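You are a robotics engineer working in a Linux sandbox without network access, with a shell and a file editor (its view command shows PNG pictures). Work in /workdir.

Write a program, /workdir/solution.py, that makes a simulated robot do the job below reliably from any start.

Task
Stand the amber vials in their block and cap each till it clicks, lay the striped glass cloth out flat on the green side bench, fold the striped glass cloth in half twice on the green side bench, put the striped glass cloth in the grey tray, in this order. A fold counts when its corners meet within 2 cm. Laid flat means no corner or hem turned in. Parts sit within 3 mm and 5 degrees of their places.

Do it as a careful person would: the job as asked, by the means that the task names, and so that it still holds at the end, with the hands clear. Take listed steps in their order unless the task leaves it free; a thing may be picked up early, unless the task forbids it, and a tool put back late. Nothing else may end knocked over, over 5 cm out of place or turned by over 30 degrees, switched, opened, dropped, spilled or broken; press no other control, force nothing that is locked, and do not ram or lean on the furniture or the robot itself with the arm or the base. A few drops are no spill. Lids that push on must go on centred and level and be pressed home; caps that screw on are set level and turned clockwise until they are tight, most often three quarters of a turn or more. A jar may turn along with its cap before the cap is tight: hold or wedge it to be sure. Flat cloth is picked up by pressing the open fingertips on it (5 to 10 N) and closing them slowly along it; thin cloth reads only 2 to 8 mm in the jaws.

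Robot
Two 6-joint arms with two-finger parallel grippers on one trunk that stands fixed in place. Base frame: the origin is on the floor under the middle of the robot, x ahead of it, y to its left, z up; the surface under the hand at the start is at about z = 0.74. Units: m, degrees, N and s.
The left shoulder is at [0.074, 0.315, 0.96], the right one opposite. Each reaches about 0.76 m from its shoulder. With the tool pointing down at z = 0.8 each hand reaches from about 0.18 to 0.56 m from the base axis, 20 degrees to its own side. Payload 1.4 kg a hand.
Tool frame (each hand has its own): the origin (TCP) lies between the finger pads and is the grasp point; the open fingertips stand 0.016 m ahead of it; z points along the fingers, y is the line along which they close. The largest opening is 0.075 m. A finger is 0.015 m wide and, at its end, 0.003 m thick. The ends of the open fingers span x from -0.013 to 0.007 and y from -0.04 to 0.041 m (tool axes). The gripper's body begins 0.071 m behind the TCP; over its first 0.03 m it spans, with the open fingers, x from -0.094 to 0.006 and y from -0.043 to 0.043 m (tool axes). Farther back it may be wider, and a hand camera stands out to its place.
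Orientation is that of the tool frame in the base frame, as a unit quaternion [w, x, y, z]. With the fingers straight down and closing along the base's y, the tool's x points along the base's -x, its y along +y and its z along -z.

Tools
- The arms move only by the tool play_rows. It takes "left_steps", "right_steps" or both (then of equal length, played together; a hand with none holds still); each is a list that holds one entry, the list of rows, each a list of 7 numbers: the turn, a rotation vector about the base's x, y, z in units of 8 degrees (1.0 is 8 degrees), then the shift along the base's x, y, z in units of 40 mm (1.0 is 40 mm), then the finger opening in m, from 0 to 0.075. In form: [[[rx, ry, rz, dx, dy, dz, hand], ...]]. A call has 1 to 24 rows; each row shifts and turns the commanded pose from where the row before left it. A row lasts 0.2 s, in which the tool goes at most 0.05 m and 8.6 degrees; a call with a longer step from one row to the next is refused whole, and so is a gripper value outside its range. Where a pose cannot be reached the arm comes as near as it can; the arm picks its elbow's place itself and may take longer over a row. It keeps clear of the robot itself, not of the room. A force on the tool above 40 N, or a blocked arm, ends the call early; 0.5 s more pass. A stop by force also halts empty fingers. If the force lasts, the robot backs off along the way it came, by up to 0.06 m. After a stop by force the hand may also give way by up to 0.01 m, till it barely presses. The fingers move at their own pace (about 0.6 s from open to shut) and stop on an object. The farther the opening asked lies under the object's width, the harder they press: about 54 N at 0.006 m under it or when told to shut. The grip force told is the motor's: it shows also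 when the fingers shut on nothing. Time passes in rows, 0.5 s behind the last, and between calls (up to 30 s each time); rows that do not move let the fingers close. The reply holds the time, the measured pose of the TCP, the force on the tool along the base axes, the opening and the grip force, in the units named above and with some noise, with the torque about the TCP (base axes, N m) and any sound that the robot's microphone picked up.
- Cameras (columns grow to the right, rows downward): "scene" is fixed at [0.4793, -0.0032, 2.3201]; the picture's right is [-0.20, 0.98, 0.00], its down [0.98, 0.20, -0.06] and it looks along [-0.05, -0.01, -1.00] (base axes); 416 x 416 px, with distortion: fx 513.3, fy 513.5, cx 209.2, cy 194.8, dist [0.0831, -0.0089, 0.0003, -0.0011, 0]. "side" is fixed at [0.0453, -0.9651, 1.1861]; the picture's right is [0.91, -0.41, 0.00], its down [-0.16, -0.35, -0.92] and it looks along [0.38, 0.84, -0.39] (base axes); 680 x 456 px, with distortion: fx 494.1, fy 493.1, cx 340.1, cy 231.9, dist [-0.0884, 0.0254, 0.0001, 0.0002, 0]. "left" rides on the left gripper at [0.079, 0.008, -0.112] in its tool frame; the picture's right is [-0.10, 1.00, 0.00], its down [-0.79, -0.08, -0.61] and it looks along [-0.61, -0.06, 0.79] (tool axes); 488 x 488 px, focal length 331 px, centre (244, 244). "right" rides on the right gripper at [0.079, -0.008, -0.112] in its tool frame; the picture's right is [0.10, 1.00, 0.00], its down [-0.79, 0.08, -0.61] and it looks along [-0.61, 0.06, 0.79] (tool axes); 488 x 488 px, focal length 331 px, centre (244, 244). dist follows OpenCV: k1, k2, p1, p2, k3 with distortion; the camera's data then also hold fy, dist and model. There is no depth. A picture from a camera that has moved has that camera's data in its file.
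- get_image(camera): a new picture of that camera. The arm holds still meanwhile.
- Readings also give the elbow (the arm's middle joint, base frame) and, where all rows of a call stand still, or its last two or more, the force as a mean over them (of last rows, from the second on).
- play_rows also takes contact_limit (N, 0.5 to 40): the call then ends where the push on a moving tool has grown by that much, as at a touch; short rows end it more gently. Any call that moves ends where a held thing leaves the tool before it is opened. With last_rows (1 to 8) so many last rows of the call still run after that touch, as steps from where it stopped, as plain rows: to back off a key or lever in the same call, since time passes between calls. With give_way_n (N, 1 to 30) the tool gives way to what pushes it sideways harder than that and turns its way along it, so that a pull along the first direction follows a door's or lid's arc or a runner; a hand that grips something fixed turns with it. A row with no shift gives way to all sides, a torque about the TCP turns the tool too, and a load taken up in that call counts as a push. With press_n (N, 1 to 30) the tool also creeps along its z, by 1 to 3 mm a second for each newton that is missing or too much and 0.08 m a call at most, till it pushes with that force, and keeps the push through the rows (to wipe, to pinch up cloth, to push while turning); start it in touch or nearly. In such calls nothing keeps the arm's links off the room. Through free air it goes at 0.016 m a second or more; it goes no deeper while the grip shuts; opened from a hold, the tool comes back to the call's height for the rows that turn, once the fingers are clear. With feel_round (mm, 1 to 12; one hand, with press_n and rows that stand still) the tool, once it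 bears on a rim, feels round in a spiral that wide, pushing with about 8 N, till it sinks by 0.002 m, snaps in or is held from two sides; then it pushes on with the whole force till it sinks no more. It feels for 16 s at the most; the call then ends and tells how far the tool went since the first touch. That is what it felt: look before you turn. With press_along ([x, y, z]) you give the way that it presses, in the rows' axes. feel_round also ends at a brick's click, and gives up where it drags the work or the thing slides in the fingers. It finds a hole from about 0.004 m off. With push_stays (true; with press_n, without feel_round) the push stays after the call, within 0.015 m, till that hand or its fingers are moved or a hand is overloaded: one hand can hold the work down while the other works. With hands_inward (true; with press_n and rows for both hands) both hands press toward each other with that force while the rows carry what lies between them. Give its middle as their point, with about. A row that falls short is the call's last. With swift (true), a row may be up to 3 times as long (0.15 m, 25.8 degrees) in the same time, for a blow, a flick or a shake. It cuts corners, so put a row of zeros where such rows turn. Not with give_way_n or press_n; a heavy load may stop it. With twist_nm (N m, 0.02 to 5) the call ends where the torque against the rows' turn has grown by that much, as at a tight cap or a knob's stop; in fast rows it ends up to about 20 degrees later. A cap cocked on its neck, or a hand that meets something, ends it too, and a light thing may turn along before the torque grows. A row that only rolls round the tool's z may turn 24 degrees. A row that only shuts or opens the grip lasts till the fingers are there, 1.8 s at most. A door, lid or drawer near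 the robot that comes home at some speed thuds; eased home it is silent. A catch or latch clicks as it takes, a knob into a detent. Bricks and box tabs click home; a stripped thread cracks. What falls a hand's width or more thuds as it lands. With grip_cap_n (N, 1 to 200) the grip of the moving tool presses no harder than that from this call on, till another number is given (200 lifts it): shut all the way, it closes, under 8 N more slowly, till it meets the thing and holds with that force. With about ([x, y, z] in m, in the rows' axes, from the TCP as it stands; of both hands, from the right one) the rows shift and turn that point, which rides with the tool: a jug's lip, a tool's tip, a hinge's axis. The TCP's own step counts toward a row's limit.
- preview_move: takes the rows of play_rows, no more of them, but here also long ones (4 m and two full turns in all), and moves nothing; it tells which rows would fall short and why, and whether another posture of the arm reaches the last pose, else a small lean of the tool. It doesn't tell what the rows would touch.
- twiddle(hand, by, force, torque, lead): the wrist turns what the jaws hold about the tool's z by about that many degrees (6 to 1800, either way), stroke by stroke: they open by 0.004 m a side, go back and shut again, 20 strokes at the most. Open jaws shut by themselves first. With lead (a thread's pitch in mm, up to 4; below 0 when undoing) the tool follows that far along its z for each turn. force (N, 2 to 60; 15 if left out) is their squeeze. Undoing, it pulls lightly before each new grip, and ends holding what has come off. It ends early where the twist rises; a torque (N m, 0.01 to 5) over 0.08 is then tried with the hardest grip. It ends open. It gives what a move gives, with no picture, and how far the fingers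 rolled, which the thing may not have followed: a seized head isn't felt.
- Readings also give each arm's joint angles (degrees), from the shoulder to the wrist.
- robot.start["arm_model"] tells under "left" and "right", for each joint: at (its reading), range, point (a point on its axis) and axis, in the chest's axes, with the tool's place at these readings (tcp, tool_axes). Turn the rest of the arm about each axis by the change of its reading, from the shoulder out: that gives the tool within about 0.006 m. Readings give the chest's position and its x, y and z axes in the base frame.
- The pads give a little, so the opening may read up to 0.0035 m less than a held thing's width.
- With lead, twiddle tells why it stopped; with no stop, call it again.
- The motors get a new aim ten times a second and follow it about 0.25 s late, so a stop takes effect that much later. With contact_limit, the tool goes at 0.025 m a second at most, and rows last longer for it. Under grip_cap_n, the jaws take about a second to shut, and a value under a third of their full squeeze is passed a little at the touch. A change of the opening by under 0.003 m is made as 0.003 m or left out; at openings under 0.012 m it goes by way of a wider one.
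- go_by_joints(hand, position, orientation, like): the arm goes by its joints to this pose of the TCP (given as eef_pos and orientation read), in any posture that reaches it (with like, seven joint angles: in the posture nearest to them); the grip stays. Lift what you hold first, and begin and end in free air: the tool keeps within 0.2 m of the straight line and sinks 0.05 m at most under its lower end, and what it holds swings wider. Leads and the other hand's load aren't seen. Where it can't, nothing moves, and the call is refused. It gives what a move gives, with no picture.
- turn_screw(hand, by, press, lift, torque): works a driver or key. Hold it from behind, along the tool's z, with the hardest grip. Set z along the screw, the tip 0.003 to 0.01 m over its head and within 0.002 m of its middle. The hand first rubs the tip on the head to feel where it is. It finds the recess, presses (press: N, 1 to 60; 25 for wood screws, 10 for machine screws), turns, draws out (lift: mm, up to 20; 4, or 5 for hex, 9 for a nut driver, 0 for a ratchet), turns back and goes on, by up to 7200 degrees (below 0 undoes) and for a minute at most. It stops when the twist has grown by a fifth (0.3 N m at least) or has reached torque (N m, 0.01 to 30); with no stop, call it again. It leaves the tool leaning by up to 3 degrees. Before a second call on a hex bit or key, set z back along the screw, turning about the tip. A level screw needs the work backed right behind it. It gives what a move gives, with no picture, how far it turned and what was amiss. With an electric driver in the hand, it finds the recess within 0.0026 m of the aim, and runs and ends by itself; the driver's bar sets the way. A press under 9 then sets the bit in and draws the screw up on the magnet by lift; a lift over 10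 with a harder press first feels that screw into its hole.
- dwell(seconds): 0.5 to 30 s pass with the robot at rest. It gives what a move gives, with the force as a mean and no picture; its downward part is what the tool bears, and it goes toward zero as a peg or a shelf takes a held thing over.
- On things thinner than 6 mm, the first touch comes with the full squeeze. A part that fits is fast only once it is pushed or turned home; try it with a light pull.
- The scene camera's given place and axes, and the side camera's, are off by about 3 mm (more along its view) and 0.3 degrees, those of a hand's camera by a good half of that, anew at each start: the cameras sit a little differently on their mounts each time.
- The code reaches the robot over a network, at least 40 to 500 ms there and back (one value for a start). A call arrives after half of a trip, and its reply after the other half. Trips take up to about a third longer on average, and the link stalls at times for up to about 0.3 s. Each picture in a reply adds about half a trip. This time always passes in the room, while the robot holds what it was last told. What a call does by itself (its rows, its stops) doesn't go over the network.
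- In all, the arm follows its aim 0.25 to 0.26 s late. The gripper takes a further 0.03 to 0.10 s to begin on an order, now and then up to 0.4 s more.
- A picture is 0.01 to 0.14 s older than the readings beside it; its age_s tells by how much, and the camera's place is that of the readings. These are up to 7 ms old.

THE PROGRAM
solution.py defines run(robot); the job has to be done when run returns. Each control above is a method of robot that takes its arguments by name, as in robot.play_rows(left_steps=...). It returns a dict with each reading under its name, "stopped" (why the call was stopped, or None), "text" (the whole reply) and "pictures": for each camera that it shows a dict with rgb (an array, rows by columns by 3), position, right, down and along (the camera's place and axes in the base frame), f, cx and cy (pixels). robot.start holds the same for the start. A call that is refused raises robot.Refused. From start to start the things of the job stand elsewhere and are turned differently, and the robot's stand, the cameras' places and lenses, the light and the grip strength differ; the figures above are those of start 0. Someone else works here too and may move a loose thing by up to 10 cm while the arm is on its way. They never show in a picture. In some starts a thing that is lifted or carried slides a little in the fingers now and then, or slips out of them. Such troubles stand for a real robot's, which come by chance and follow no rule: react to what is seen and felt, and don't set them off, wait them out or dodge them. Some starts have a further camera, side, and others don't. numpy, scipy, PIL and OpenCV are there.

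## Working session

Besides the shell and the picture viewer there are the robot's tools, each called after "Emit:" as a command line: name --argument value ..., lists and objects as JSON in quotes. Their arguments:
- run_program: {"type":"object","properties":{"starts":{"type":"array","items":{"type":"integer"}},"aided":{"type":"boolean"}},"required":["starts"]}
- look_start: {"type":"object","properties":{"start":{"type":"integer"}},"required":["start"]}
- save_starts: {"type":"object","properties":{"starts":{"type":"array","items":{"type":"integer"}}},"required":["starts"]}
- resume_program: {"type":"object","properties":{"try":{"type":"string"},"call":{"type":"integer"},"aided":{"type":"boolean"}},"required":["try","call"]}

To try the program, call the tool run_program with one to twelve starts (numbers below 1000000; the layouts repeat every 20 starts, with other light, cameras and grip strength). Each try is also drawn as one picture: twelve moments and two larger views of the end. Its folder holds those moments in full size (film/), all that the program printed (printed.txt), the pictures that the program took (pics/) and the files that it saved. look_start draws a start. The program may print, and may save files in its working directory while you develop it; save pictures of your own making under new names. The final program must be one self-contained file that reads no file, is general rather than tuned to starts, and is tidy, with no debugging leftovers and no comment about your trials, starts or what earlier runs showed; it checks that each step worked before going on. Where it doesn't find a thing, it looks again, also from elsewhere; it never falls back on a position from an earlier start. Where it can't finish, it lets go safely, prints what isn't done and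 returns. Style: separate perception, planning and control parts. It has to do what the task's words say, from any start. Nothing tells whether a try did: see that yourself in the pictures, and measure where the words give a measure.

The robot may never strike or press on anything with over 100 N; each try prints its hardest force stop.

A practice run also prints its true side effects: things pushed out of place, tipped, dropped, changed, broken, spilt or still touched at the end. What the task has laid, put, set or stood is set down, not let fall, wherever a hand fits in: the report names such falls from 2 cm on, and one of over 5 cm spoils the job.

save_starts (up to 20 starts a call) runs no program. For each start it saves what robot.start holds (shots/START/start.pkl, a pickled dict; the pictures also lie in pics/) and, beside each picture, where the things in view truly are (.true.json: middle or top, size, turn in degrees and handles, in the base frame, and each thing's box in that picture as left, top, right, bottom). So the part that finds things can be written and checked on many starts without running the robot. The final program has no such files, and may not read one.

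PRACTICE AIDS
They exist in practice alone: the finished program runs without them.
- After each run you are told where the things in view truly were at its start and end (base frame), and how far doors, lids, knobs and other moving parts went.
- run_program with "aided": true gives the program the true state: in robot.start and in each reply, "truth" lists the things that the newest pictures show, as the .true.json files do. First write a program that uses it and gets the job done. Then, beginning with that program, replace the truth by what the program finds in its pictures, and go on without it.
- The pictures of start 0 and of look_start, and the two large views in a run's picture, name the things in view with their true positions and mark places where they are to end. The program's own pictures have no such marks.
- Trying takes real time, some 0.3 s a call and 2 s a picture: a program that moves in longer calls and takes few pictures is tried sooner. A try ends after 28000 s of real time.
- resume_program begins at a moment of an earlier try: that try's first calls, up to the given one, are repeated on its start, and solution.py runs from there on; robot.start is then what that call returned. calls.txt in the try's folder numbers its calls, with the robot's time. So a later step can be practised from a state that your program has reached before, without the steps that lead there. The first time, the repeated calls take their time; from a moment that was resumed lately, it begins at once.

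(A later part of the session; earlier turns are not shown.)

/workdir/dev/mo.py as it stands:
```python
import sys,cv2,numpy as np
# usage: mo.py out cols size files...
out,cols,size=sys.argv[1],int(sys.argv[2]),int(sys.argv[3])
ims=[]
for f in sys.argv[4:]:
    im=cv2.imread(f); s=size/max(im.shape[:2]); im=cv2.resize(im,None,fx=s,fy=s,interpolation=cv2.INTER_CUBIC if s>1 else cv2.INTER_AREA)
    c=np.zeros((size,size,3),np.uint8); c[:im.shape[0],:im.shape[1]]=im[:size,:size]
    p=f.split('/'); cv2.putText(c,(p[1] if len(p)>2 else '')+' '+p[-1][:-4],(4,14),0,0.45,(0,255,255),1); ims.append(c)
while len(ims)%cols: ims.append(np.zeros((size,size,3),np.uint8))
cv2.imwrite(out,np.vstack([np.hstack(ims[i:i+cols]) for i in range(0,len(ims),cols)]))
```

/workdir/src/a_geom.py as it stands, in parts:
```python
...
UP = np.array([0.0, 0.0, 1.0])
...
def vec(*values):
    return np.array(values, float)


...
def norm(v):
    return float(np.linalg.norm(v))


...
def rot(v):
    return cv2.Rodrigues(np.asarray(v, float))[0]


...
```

Emit:
run_program --starts '[0,1,16,17]' --aided true

```text
start 0: the program ran to its end; ended at 24 s after 15 calls; force stops 0; side effects: none; picture: runs/005_start0/film.png
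truly, at the start (base frame, m): amber vial middle [0.515, 0.42, 0.766], turned 52.0 degrees; amber vial middle [0.289, 0.198, 0.766], turned 8.0 degrees; amber vial middle [0.665, 0.475, 0.766], turned -99.0 degrees; amber vial middle [0.597, 0.507, 0.766], turned 42.0 degrees; white snap cap middle [0.367, 0.4, 0.746], turned 42.0 degrees; white snap cap middle [0.497, 0.167, 0.746], turned -69.0 degrees; white snap cap middle [0.316, 0.267, 0.746], turned 51.0 degrees; white snap cap middle [0.392, 0.197, 0.746], turned -103.0 degrees; striped glass cloth middle [0.489, -0.044, 0.763], its own corners [[0.587, -0.025, 0.741], [0.57, -0.131, 0.741], [0.483, -0.042, 0.785], [0.416, 0.075, 0.742]], 23% lying open; grey tray top [0.472, -0.409, 0.744], turned -94.0 degrees; long vial block middle [0.442, 0.38, 0.751], turned -90.0 degrees
truly, at the end (base frame, m): amber vial middle [0.515, 0.42, 0.766], turned 52.0 degrees; amber vial middle [0.289, 0.198, 0.766], turned 8.0 degrees; amber vial middle [0.665, 0.475, 0.766], turned -99.0 degrees; amber vial middle [0.597, 0.507, 0.766], turned 42.0 degrees; white snap cap middle [0.367, 0.4, 0.746], turned 42.0 degrees; white snap cap middle [0.497, 0.167, 0.746], turned -69.0 degrees; white snap cap middle [0.316, 0.267, 0.746], turned 51.0 degrees; white snap cap middle [0.392, 0.197, 0.746], turned -103.0 degrees; striped glass cloth middle [0.49, -0.044, 0.762], its own corners [[0.587, -0.025, 0.741], [0.57, -0.131, 0.741], [0.483, -0.042, 0.785], [0.424, 0.08, 0.742]], 23% lying open; green side bench top [0.542, 0.01, 0.74], turned -90.0 degrees; grey tray top [0.472, -0.409, 0.744], turned -94.0 degrees; grey tray middle [0.472, -0.409, 0.755], turned -94.0 degrees

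start 1: the program ran to its end; ended at 24 s after 15 calls; force stops 0; side effects: glass cloth is still touched; picture: runs/005_start1/film.png
truly, at the start (base frame, m): amber vial middle [0.39, 0.589, 0.766], turned -47.0 degrees; amber vial middle [0.596, 0.54, 0.766], turned -127.0 degrees; amber vial middle [0.554, 0.588, 0.766], turned 1.0 degrees; amber vial middle [0.515, 0.471, 0.766], turned -142.0 degrees; white snap cap middle [0.446, 0.196, 0.746], turned 1.0 degrees; white snap cap middle [0.294, 0.512, 0.746], turned -32.0 degrees; white snap cap middle [0.317, 0.378, 0.746], turned 79.0 degrees; white snap cap middle [0.262, 0.36, 0.746], turned 68.0 degrees; striped glass cloth middle [0.484, 0.062, 0.76], its own corners [[0.588, 0.021, 0.741], [0.509, -0.054, 0.762], [0.453, 0.102, 0.785], [0.49, 0.187, 0.741]], 23% lying open; green side bench top [0.542, 0.01, 0.74], turned -90.0 degrees; grey tray top [0.496, -0.39, 0.744], turned -80.0 degrees; long vial block middle [0.442, 0.38, 0.751], turned -90.0 degrees
truly, at the end (base frame, m): amber vial middle [0.39, 0.589, 0.766], turned -47.0 degrees; amber vial middle [0.596, 0.54, 0.766], turned -127.0 degrees; amber vial middle [0.554, 0.588, 0.766], turned 1.0 degrees; amber vial middle [0.515, 0.471, 0.766], turned -142.0 degrees; white snap cap middle [0.438, 0.212, 0.746], turned -24.0 degrees; white snap cap middle [0.294, 0.512, 0.746], turned -32.0 degrees; white snap cap middle [0.317, 0.378, 0.746], turned 79.0 degrees; white snap cap middle [0.262, 0.36, 0.746], turned 68.0 degrees; striped glass cloth middle [0.402, 0.06, 1.109], its own corners [[0.459, 0.139, 1.0], [0.365, 0.011, 0.857], [0.416, 0.022, 1.089], [0.47, 0.071, 1.3]], 12% lying open; green side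 bench top [0.542, 0.01, 0.74], turned -90.0 degrees; grey tray top [0.496, -0.39, 0.744], turned -80.0 degrees; grey tray middle [0.496, -0.39, 0.755], turned -80.0 degrees

start 16: the program ran to its end; ended at 24 s after 15 calls; force stops 0; side effects: glass cloth is still touched; picture: runs/005_start16/film.png
truly, at the start (base frame, m): amber vial middle [0.381, 0.581, 0.766], turned 13.0 degrees; amber vial middle [0.554, 0.512, 0.766], turned 167.0 degrees; amber vial middle [0.365, 0.385, 0.766], turned 48.0 degrees; amber vial middle [0.319, 0.278, 0.766], turned 15.0 degrees; white snap cap middle [0.306, 0.455, 0.746], turned 66.0 degrees; white snap cap middle [0.335, 0.53, 0.746], turned -110.0 degrees; white snap cap middle [0.601, 0.393, 0.746], turned 14.0 degrees; white snap cap middle [0.386, 0.285, 0.746], turned 176.0 degrees; striped glass cloth middle [0.521, 0.083, 0.763], its own corners [[0.627, 0.048, 0.741], [0.546, -0.036, 0.741], [0.489, 0.108, 0.79], [0.51, 0.217, 0.743]], 24% lying open; grey tray top [0.527, -0.203, 0.744], turned -96.0 degrees; long vial block middle [0.442, 0.48, 0.751], turned -90.0 degrees; grey tray middle [0.527, -0.203, 0.755], turned -96.0 degrees
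truly, at the end (base frame, m): amber vial middle [0.381, 0.581, 0.766], turned 13.0 degrees; amber vial middle [0.554, 0.512, 0.766], turned 167.0 degrees; amber vial middle [0.365, 0.385, 0.766], turned 48.0 degrees; amber vial middle [0.319, 0.278, 0.766], turned 15.0 degrees; white snap cap middle [0.306, 0.455, 0.746], turned 66.0 degrees; white snap cap middle [0.335, 0.53, 0.746], turned -110.0 degrees; white snap cap middle [0.601, 0.393, 0.746], turned 14.0 degrees; white snap cap middle [0.386, 0.285, 0.746], turned 176.0 degrees; striped glass cloth middle [0.404, 0.07, 1.105], its own corners [[0.418, 0.117, 0.993], [0.347, 0.04, 0.856], [0.43, 0.108, 1.016], [0.429, 0.095, 1.304]], 12% lying open; green side bench top [0.542, 0.11, 0.74], turned -90.0 degrees; grey tray top [0.527, -0.203, 0.744], turned -96.0 degrees; grey tray middle [0.527, -0.203, 0.755], turned -96.0 degrees

start 17: the program ran to its end; ended at 25 s after 15 calls; force stops 0; side effects: glass cloth is still touched; picture: runs/005_start17/film.png
truly, at the start (base frame, m): amber vial middle [0.442, 0.232, 0.766], turned 166.0 degrees; amber vial middle [0.332, 0.514, 0.766], turned 164.0 degrees; amber vial middle [0.476, 0.625, 0.766], turned -20.0 degrees; amber vial middle [0.374, 0.278, 0.766], turned 138.0 degrees; white snap cap middle [0.373, 0.423, 0.746], turned 157.0 degrees; white snap cap middle [0.363, 0.624, 0.746], turned 18.0 degrees; white snap cap middle [0.316, 0.339, 0.746], turned 55.0 degrees; white snap cap middle [0.468, 0.344, 0.746], turned -90.0 degrees; striped glass cloth middle [0.472, 0.045, 0.759], its own corners [[0.585, 0.055, 0.741], [0.549, -0.054, 0.741], [0.417, 0.082, 0.742], [0.386, 0.166, 0.742]], 28% lying open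; green side bench top [0.542, 0.11, 0.74], turned -90.0 degrees; grey tray top [0.529, -0.265, 0.744], turned -108.0 degrees; long vial block middle [0.442, 0.48, 0.751], turned -90.0 degrees; grey tray middle [0.529, -0.265, 0.755], turned -108.0 degrees
truly, at the end (base frame, m): amber vial middle [0.442, 0.232, 0.766], turned 166.0 degrees; amber vial middle [0.332, 0.514, 0.766], turned 164.0 degrees; amber vial middle [0.476, 0.625, 0.766], turned -20.0 degrees; amber vial middle [0.374, 0.278, 0.766], turned 138.0 degrees; white snap cap middle [0.373, 0.423, 0.746], turned 157.0 degrees; white snap cap middle [0.363, 0.624, 0.746], turned 18.0 degrees; white snap cap middle [0.316, 0.339, 0.746], turned 55.0 degrees; white snap cap middle [0.468, 0.344, 0.746], turned -90.0 degrees; striped glass cloth middle [0.428, 0.027, 1.176], its own corners [[0.427, -0.012, 1.029], [0.432, 0.041, 0.941], [0.469, 0.035, 1.085], [0.438, 0.075, 1.275]], 11% lying open; green side bench top [0.542, 0.11, 0.74], turned -90.0 degrees; grey tray top [0.529, -0.265, 0.744], turned -108.0 degrees; grey tray middle [0.529, -0.265, 0.755], turned -108.0 degrees
```

```bash
cd /workdir; cat runs/005*/note.txt | grep -v -E "^(touch|press)" | uniq | cut -c1-230; python3 dev/mo.py dev/v.png 5 340 $(ls runs/005*/pics/*.png | grep -v 000_)
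```

```text
   #4 t=9.5 play_rows {'stopped': "stopped in row 2 (left hand): the force on the tool changed by as much as was asked; the commanded pose now lies on the row's line, as far along as the tool got"}
      ([[0.587, -0.025, 0.741], [0.57, -0.131, 0.741], [0.483, -0.042, 0.785], [0.417, 0.075, 0.742]], 0.23)
closed # 7 t 13.5 ([0.4463, 0.0361, 0.7594], 0.0, 41.4, [-2.6, 0.7, 5.5]) 
      ([[0.587, -0.025, 0.741], [0.57, -0.131, 0.741], [0.483, -0.042, 0.785], [0.431, 0.071, 0.747]], 0.23)
lift # 10 t 14.7 ([0.4391, 0.0411, 0.8335], 0.0, 41.9, [-0.5, -0.4, 0.4]) 
      ([[0.587, -0.025, 0.741], [0.57, -0.131, 0.741], [0.483, -0.042, 0.785], [0.424, 0.08, 0.742]], 0.23)
high # 13 t 18.9 ([0.4152, -0.0375, 1.3407], 0.0, 41.5, [-1.1, 0.9, -2.0]) 
      ([[0.587, -0.025, 0.741], [0.57, -0.131, 0.741], [0.483, -0.042, 0.785], [0.424, 0.08, 0.742]], 0.23)
   #14 t=23.5 play_rows {'right hand out of reach, approached as far as the arm can': 'row 7 (row 7: joint 4 at its end (1 is at the shoulder); short by 0.004 m and 3.0 degrees)'}
real time 27.04972815513611
   #4 t=7.9 play_rows {'stopped': "stopped in row 2 (left hand): the force on the tool changed by as much as was asked; the commanded pose now lies on the row's line, as far along as the tool got"}
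      ([[0.588, 0.021, 0.741], [0.509, -0.054, 0.761], [0.449, 0.103, 0.782], [0.492, 0.187, 0.741]], 0.24)
closed # 7 t 12.9 ([0.504, 0.1461, 0.7581], 0.0023, 56.9, [-2.1, 1.7, 6.3]) 
      ([[0.588, 0.021, 0.741], [0.508, -0.053, 0.762], [0.452, 0.106, 0.777], [0.506, 0.192, 0.742]], 0.24)
lift # 10 t 14.2 ([0.4963, 0.1494, 0.8286], 0.0023, 57.4, [0.3, -1.0, -1.3]) 
      ([[0.588, 0.021, 0.741], [0.508, -0.053, 0.762], [0.44, 0.102, 0.79], [0.493, 0.147, 0.754]], 0.24)
high # 13 t 18.7 ([0.4134, 0.0682, 1.3346], 0.0023, 57.0, [0.8, 1.4, 1.1]) 
      ([[0.464, 0.136, 0.999], [0.363, 0.009, 0.857], [0.416, 0.021, 1.089], [0.47, 0.07, 1.3]], 0.12)
   #14 t=23.7 play_rows {'right hand out of reach, approached as far as the arm can': 'row 8 (row 8: joint 4 at its end (1 is at the shoulder); short by 0.007 m and 7.0 degrees)'}
real time 54.78072690963745
   #4 t=8.6 play_rows {'stopped': "stopped in row 2 (left hand): the force on the tool changed by as much as was asked; the commanded pose now lies on the row's line, as far along as the tool got"}
      ([[0.627, 0.048, 0.741], [0.546, -0.036, 0.741], [0.488, 0.109, 0.789], [0.515, 0.216, 0.743]], 0.24)
      ([[0.627, 0.048, 0.741], [0.546, -0.036, 0.741], [0.488, 0.109, 0.789], [0.516, 0.216, 0.743]], 0.25)
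closed # 7 t 13.8 ([0.5348, 0.1758, 0.7565], 0.0024, 59.5, [-1.1, -0.1, 6.3]) 
      ([[0.627, 0.048, 0.741], [0.546, -0.036, 0.741], [0.489, 0.11, 0.785], [0.526, 0.21, 0.743]], 0.25)
lift # 10 t 14.9 ([0.5228, 0.1796, 0.8238], 0.0024, 59.3, [0.0, 0.2, -0.7]) 
      ([[0.627, 0.048, 0.741], [0.546, -0.036, 0.741], [0.488, 0.113, 0.78], [0.503, 0.207, 0.791]], 0.24)
high # 13 t 19.3 ([0.4073, 0.088, 1.3302], 0.0024, 58.6, [-1.4, 0.2, -2.0]) 
      ([[0.419, 0.115, 0.993], [0.34, 0.035, 0.857], [0.431, 0.107, 1.016], [0.429, 0.095, 1.303]], 0.12)
   #14 t=24.1 play_rows {'right hand out of reach, approached as far as the arm can': 'row 8 (row 8: joint 4 at its end (1 is at the shoulder); short by 0.008 m and 7.0 degrees)'}
real time 50.75578308105469
   #4 t=8.4 play_rows {'stopped': "stopped in row 2 (left hand): the force on the tool changed by as much as was asked; the commanded pose now lies on the row's line, as far along as the tool got"}
      ([[0.585, 0.055, 0.741], [0.549, -0.054, 0.741], [0.417, 0.082, 0.742], [0.386, 0.164, 0.741]], 0.28)
closed # 7 t 13.5 ([0.4148, 0.1309, 0.7605], 0.0024, 56.6, [-3.1, 0.5, 7.3]) 
      ([[0.585, 0.055, 0.741], [0.549, -0.054, 0.741], [0.418, 0.09, 0.745], [0.387, 0.149, 0.741]], 0.26)
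lift # 10 t 14.8 ([0.4078, 0.1357, 0.8392], 0.0024, 56.8, [0.1, 0.1, -1.2]) 
      ([[0.585, 0.055, 0.741], [0.548, -0.055, 0.741], [0.415, 0.104, 0.77], [0.386, 0.185, 0.786]], 0.25)
high # 13 t 19.7 ([0.4151, 0.0477, 1.3396], 0.0024, 56.5, [1.5, 0.6, -0.6]) 
      ([[0.427, -0.009, 1.029], [0.429, 0.043, 0.941], [0.47, 0.034, 1.085], [0.438, 0.074, 1.274]], 0.11)
   #14 t=24.9 play_rows {'right hand out of reach, approached as far as the arm can': 'row 8 (row 8: joint 4 at its end (1 is at the shoulder); short by 0.009 m and 7.0 degrees)'}
real time 53.96041512489319
```

View /workdir/dev/v.png

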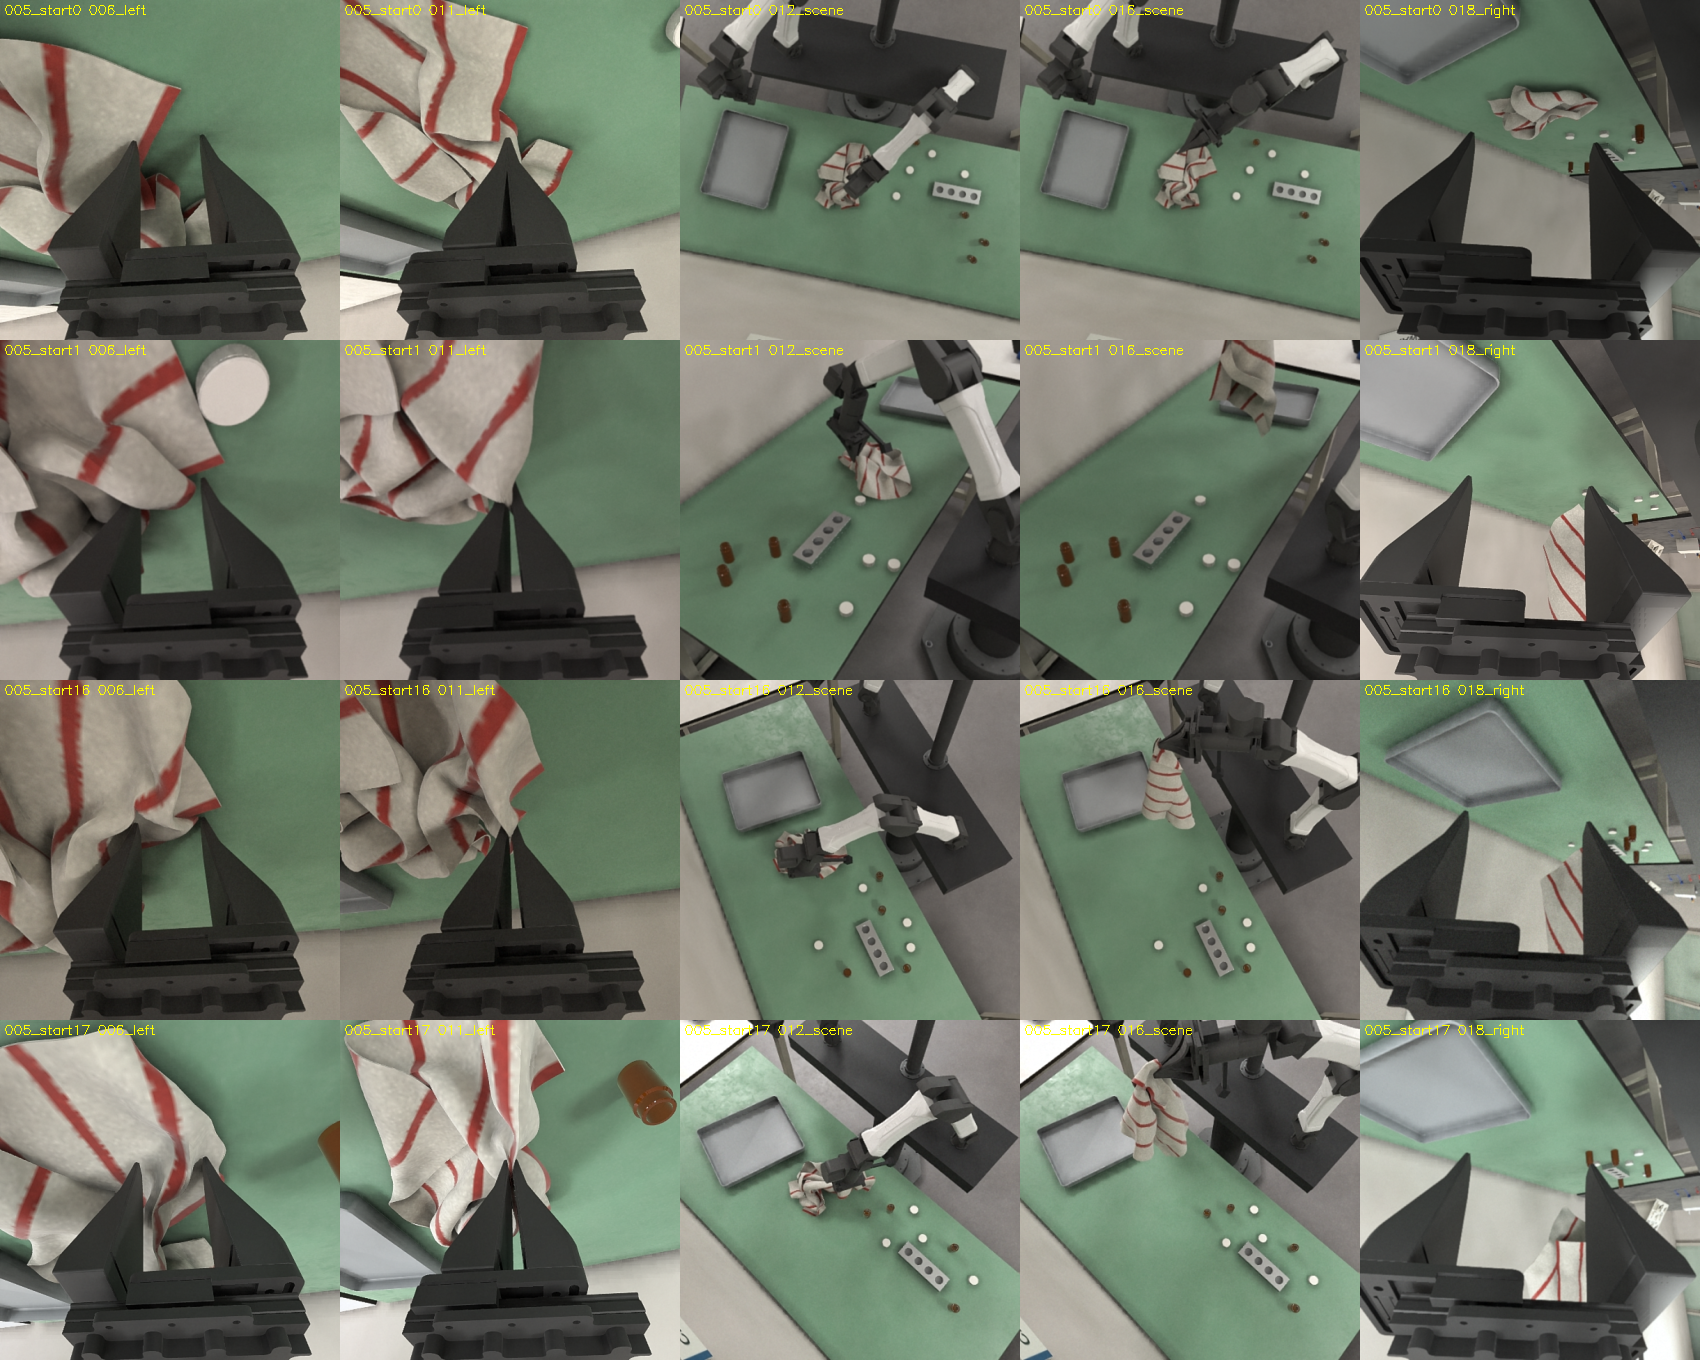

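```bash
cd /workdir; cat > dev/crop.py <<'E'
import sys,cv2,numpy as np
# crop.py out size file:cx,cy,half ...
out,size=sys.argv[1],int(sys.argv[2]); ims=[]
for a in sys.argv[3:]:
    f,b=a.split(':'); x,y,h=map(int,b.split(',')); im=cv2.imread(f); im=cv2.copyMakeBorder(im,200,200,200,200,0)
    ims.append(cv2.resize(im[200+y-h:200+y+h,200+x-h:200+x+h],(size,size),interpolation=cv2.INTER_CUBIC))
c=min(3,len(ims))
while len(ims)%c: ims.append(ims[0]*0)
cv2.imwrite(out,np.vstack([np.hstack(ims[i:i+c]) for i in range(0,len(ims),c)]))
E
P=runs/003_start0/pics; python3 dev/crop.py dev/v.png 480 $P/036_left.png:210,195,70 $P/036_left.png:262,315,45 $P/041_left.png:290,250,60 $P/041_left.png:295,115,70 $P/043_left.png:225,165,70 runs/005_start17/pics/011_left.png:440,110,60
```

```text
(no output)
```

View /workdir/dev/v.png

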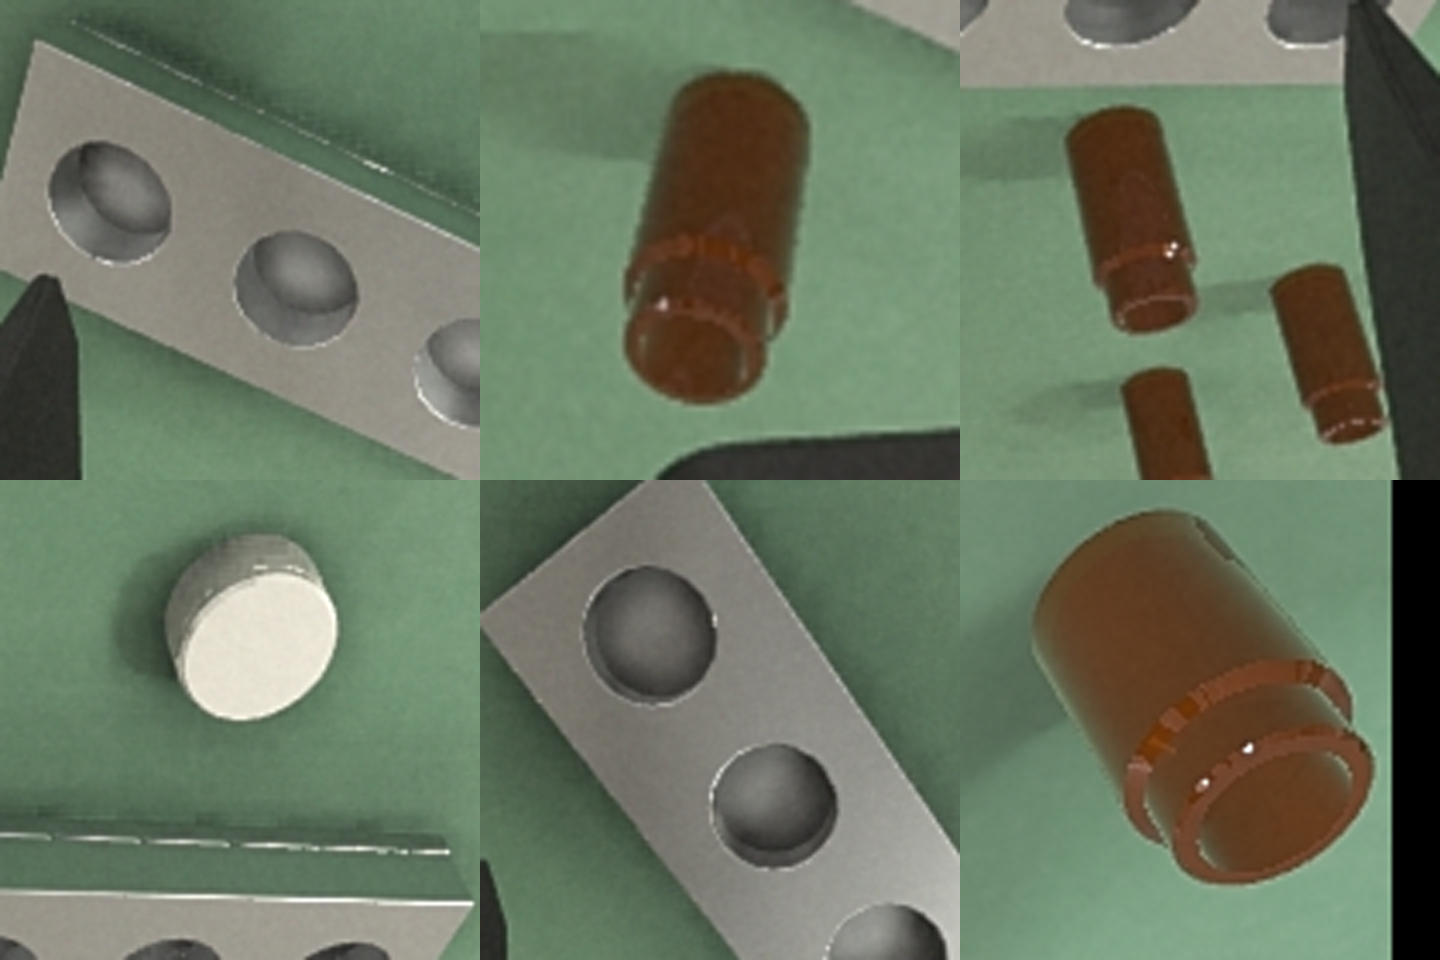

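```bash
cd /workdir; cat > src/b_cam.py <<'E'


# =====================================================================================================
# Perception: cameras, colours and edges
# =====================================================================================================

class View:
    """A picture with its camera's lens and pose (axes: right, down, along as columns)."""

    def __init__(self, picture):
        self.rgb = np.asarray(picture["rgb"])
        self.position = np.array(picture["position"], float)
        axes = np.column_stack([picture["right"], picture["down"], picture["along"]])
        self.axes = Rotation.from_matrix(axes).as_matrix()
        self.focal = vec(picture["f"], picture.get("fy", picture["f"]))
        self.centre = vec(picture["cx"], picture["cy"]) - 0.5
        self.dist = np.array(picture.get("dist", np.zeros(5)), float)
        logs = np.log(cv2.GaussianBlur(self.rgb.astype(np.float32), (0, 0), 0.6) + 8.0)
        self.light = logs.mean(axis=2)
        self.green = logs[..., 1] - 0.5 * (logs[..., 0] + logs[..., 2])
        self.red = logs[..., 0] - logs[..., 1]
        self.warm = logs[..., 0] - logs[..., 2]

    def project(self, points, pose=None):
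        position, axes = pose or (self.position, self.axes)
        local = (np.asarray(points, float) - position) @ axes
        xy = local[..., :2] / np.maximum(local[..., 2:], 1e-3)
        return self.distort(xy) * self.focal + self.centre

    def distort(self, xy):
        if not self.dist.any():
            return xy
        k1, k2, p1, p2, k3 = self.dist
        x, y = xy[..., 0], xy[..., 1]
        r2 = np.minimum(x * x + y * y, 2.0)
        gain = 1 + r2 * (k1 + r2 * (k2 + r2 * k3))
        return np.stack([x * gain + 2 * p1 * x * y + p2 * (r2 + 2 * x * x),
                         y * gain + 2 * p2 * x * y + p1 * (r2 + 2 * y * y)], axis=-1)

    def rays(self, pixels):
        seen = (np.asarray(pixels, float) - self.centre) / self.focal
        xy = seen
        for _ in range(6):
            xy = xy + seen - self.distort(xy)
        return np.concatenate([xy, np.ones_like(xy[..., :1])], axis=-1) @ self.axes.T

    def on_plane(self, pixels, z):
        rays = self.rays(pixels)
        return self.position + rays * (z - self.position[2]) / np.minimum(rays[..., 2:], -1e-3)


def sample(image, pixels, outside=0.0):
    pixels = np.asarray(pixels, float)
    return ndimage.map_coordinates(image, [pixels[..., 1], pixels[..., 0]], order=1, cval=outside)
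E
cat > dev/lib.py <<'E'
import pickle, glob, json, os, sys
import numpy as np, cv2
np.set_printoptions(precision=3, suppress=True, linewidth=180)
def loadpics(d):
    """returns list of (call index, cam, picture dict with rgb, last reading, truth)"""
    L=pickle.load(open(d+'/log.pkl','rb'))
    files={c:sorted(glob.glob(f'{d}/pics/*_{c}.png'),key=lambda f:int(os.path.basename(f).split('_')[0])) for c in ['scene','left','right','side']}
    cnt={c:0 for c in files}; out=[]; last=L[0][2]
    for i,(n,k,r) in enumerate(L):
        if 'left_eef_pos' in r: last=r
        for c,p in r.get('pictures',{}).items():
            p=dict(p); f=files[c][cnt[c]] if cnt[c]<len(files[c]) else None; cnt[c]+=1
            if 'rgb' not in p:
                if f is None: continue
                p['rgb']=cv2.imread(f)[:,:,::-1].copy()
            p['file']=f
            out.append((i,c,p,last,r.get('truth')))
    return L,out
def grid(ims,cols,size=None):
    if size: ims=[cv2.resize(i,(size,int(size*i.shape[0]/i.shape[1])),interpolation=cv2.INTER_AREA if size<i.shape[1] else cv2.INTER_CUBIC) for i in ims]
    h=max(i.shape[0] for i in ims); w=max(i.shape[1] for i in ims)
    ims=[cv2.copyMakeBorder(i,0,h-i.shape[0],0,w-i.shape[1],0) for i in ims]
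    while len(ims)%cols: ims.append(ims[0]*0)
    return np.vstack([np.hstack(ims[i:i+cols]) for i in range(0,len(ims),cols)])
E
cat > dev/t_pnp.py <<'E'
exec(open('dev/lib.py').read()); exec(open('src/a_geom.py').read()); exec(open('src/b_cam.py').read())
def circle(c,r,n=32):
    a=np.arange(n)*2*np.pi/n; N=np.stack([np.cos(a),np.sin(a),0*a],1); return c+r*N,N
def model(B,caps,pitch=0.04,hr=0.0133):
    P=[];N=[];K=[]
    for s in(-1,1):
        t=np.linspace(-0.082,0.082,30); P+=[np.stack([B[0]+s*0.026+0*t,B[1]+t,0.762+0*t],1)];N+=[np.tile([s,0,0],(30,1))];K+=[0]*30
        t=np.linspace(-0.022,0.022,12); P+=[np.stack([B[0]+t,B[1]+s*0.086+0*t,0.762+0*t],1)];N+=[np.tile([0,s,0],(12,1))];K+=[0]*12
    for i in range(4):
        p,n=circle(vec(B[0],B[1]+(i-1.5)*pitch,0.762),hr); P+=[p];N+=[n];K+=[1]*32
    for c in caps:
        p,n=circle(vec(c[0],c[1],0.753),0.014,24); P+=[p];N+=[n];K+=[2]*24
    return np.vstack(P),np.vstack(N).astype(float),np.array(K)
def posed(v,x): return (v.position+x[:3],rot(x[3:6])@v.axes)
def search(v,pose,P,N,K,reach):
    u=v.project(P,pose); T=np.cross(UP,N); t=v.project(P+1e-4*T,pose)-u; n=np.stack([t[:,1],-t[:,0]],1); n/=np.linalg.norm(n,axis=1)[:,None]
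    n*=np.sign(((v.project(P+1e-4*N,pose)-u)*n).sum(1))[:,None]
    s=np.arange(-reach-1,reach+1.01,0.5); pts=u[:,None]+s[None,:,None]*n[:,None]
    G=sample(v.green,pts,np.nan); Lt=sample(v.light,pts,np.nan); F=sample(FM.astype(np.float32),pts,1).max(1)
    dg=(G[:,4:]-G[:,:-4]); dl=(Lt[:,4:]-Lt[:,:-4])
    sc=np.where((K==0)[:,None],dg,np.where((K==1)[:,None],np.abs(dl),-dl))
    sc=np.nan_to_num(sc); i=np.clip(sc.argmax(1),1,sc.shape[1]-2); r=np.arange(len(P)); a,b,c=sc[r,i-1],sc[r,i],sc[r,i+1]
    off=s[2:-2][i]+0.25*np.clip((a-c)/np.minimum(a-2*b+c,-1e-6),-1,1)
    ok=(b>0.08)&(F<0.5)
    return u+off[:,None]*n,n,ok
res=[];ims=[]
for d in sys.argv[1:]:
  L,pics=loadpics(d)
  tr=L[0][2]['truth']; B=[t for t in tr if 'block' in t['name']][0]['centre']; caps=[t['centre'] for t in tr if 'cap' in t['name']]
  pics=[p for p in pics if p[1]=='left']
  FM=np.median([View(p[2]).light for p in pics],0); FM=cv2.dilate((FM<np.percentile(FM,5)+0.75).astype(np.uint8),np.ones((5,5)))
  P,N,K=model(B,caps)
  for i,c,p,last,_ in pics[1:]:
    v=View(p)
    # coarse: rotation search on non-green mask
    M=cv2.GaussianBlur(np.where(FM>0,0,np.where(v.green<0.12,1,-1)).astype(np.float32),(0,0),2)
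    inn=P[K!=1]-0.003*N[K!=1]; out=P[K!=1]+0.004*N[K!=1]
    best=(-1e9,None)
    rng=np.random.default_rng(0); x=np.zeros(6)
    for sg in [1,0.5,0.25,0.12]:
        x0=x
        for _ in range(500):
            y=x0+sg*rng.normal(size=6)*vec(.006,.006,.006,.05,.05,.05)
            sc=sample(M,v.project(inn,posed(v,y))).sum()-sample(M,v.project(out,posed(v,y))).sum()
            if sc>best[0]: best=(sc,y)
        x=best[1]
    for reach in [8,5,3,2,2]:
        u,n,ok=search(v,posed(v,x),P,N,K,reach)
        def f(y):
            P2=model(B,caps,0.04+y[6],0.0133+y[7])[0]
            return ((v.project(P2[ok],posed(v,y))-u[ok])*n[ok]).sum(1)
        r=least_squares(f,np.r_[x[:6],0,0],loss='soft_l1',f_scale=0.4,x_scale=0.001); x=r.x
    print(d[-7:],i,x[:3]*1000,np.degrees(x[3:6]),x[6:]*1000,ok.sum(),np.median(abs(r.fun)).round(2))
    res.append((d,i,v.position,v.axes,posed(v,x),last,np.median(abs(r.fun)),r.jac[:,:6]))
    im=cv2.resize(v.rgb[:,:,::-1],None,fx=1,fy=1).copy()
    for q,o in zip(v.project(P,posed(v,x)),ok): cv2.circle(im,tuple(int(round(a)) for a in np.clip(q,-99,999)),1,(0,255,255) if o else (0,0,255),-1)
    ims.append(im)
pickle.dump(res,open('dev/pnp.pkl','wb'))
cv2.imwrite('dev/v.png',grid(ims[:12],4,400))
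E
python3 dev/t_pnp.py runs/003_start0 runs/003_start6 runs/003_start10 | awk 'NR<=24 || NR%4==0'
```

```text
_start0 31 [0.305 4.729 0.849] [-0.729 -0.297 -1.903] [ 1.251 -0.395] 195 0.17
_start0 33 [-3.738  2.939  4.406] [-0.431  0.698 -1.503] [ 1.612 -0.721] 246 0.28
_start0 35 [-1.647  4.527  2.901] [ 0.009  0.208 -1.961] [ 1.554 -0.654] 201 0.22
_start0 37 [-0.132  2.843 -0.682] [-0.85  -0.197 -1.752] [ 1.437 -0.528] 207 0.16
_start0 39 [-2.303  4.563  2.482] [-0.654  0.347 -1.594] [ 1.43  -0.577] 214 0.21
_start0 41 [ 2.475  3.154 -2.621] [-1.139 -0.102 -1.369] [ 1.242 -0.476] 267 0.24
_start0 43 [2.276 7.363 3.412] [-1.225  0.447 -1.466] [ 1.391 -0.642] 265 0.23
_start0 45 [-1.392  4.821  4.611] [-0.979  0.555 -2.025] [ 1.391 -0.571] 204 0.26
_start0 47 [ 1.674  2.024 -0.588] [-0.302 -0.973 -1.596] [ 1.467 -0.549] 258 0.24
_start0 49 [-1.627  5.655  2.55 ] [-0.275  0.008 -1.846] [ 1.559 -0.669] 220 0.26
_start0 51 [1.377 6.47  1.88 ] [-1.135 -0.09  -2.026] [ 1.341 -0.453] 184 0.23
_start0 53 [0.265 3.99  0.121] [-0.139 -0.635 -1.886] [ 1.637 -0.733] 256 0.26
_start0 55 [1.625 2.427 0.474] [-0.078 -1.054 -1.46 ] [ 1.494 -0.628] 269 0.24
_start0 57 [-1.157  4.437  0.513] [-1.039 -0.506 -1.87 ] [ 1.402 -0.509] 213 0.14
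_start0 59 [0.019 4.798 1.23 ] [-0.21  -0.475 -1.728] [ 1.577 -0.597] 219 0.25
_start0 61 [ 0.887  7.167 -3.166] [-1.263 -0.974 -1.386] [ 1.38  -0.469] 257 0.25
_start0 63 [ 1.959  4.249 -0.961] [-0.505 -0.785 -1.938] [ 1.693 -0.659] 251 0.22
_start0 65 [ 3.275  8.885 -1.972] [-1.735 -0.224 -1.458] [ 1.298 -0.401] 254 0.24
_start0 67 [-0.637  4.491  1.305] [ 0.059 -0.522 -2.015] [ 1.581 -0.665] 248 0.25
_start0 69 [-3.308  5.117  4.605] [-0.272  0.465 -1.652] [ 1.476 -0.721] 216 0.26
_start0 71 [-1.153  4.076  4.206] [-0.733  0.329 -1.938] [ 1.523 -0.596] 248 0.22
_start0 73 [0.176 4.868 1.414] [-0.469 -0.135 -1.987] [ 1.599 -0.707] 254 0.28
_start0 75 [ 2.027  2.251 -0.668] [-0.227 -0.976 -1.858] [ 1.626 -0.634] 274 0.23
_start0 77 [ 3.081 -1.109 -0.819] [ 0.15  -1.369 -1.553] [ 1.59  -0.687] 264 0.25
_start6 37 [ 0.376  2.728 -0.004] [-0.68  -0.966 -0.711] [ 1.508 -0.441] 229 0.28
_start6 45 [-0.659  1.435  2.01 ] [-0.66  -0.197 -0.819] [ 1.59  -0.687] 208 0.25
_start6 53 [-0.118  1.643  2.528] [-0.155 -0.458 -0.511] [ 1.757 -0.839] 231 0.26
_start6 61 [ 0.855  3.721 -1.902] [-0.914 -0.964 -0.234] [ 1.381 -0.481] 235 0.29
_start6 69 [-0.889  2.246  2.181] [-0.546 -0.193 -0.762] [ 1.645 -0.853] 247 0.24
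_start6 77 [-1.136  1.045  0.599] [ 0.012 -1.17  -0.635] [ 1.667 -0.732] 281 0.28
start10 37 [-2.683  4.803  0.162] [-0.258 -1.026 -1.421] [ 1.32  -0.637] 207 0.35
start10 45 [-2.723  0.898  3.492] [-0.272 -0.473 -1.221] [ 1.295 -0.89 ] 274 0.39
start10 53 [-3.468  0.996 -0.242] [ 1.011 -0.497 -0.835] [ 1.454 -1.084] 212 0.37
start10 61 [ 0.061  4.237 -0.483] [ 0.649 -0.344 -1.07 ] [ 1.504 -0.715] 214 0.34
start10 69 [-4.32   0.824  3.698] [ 0.043 -0.434 -0.82 ] [ 1.329 -1.279] 270 0.4
start10 77 [-2.837  2.16  -0.023] [ 1.185 -0.532 -0.902] [ 1.56  -0.981] 259 0.32
```

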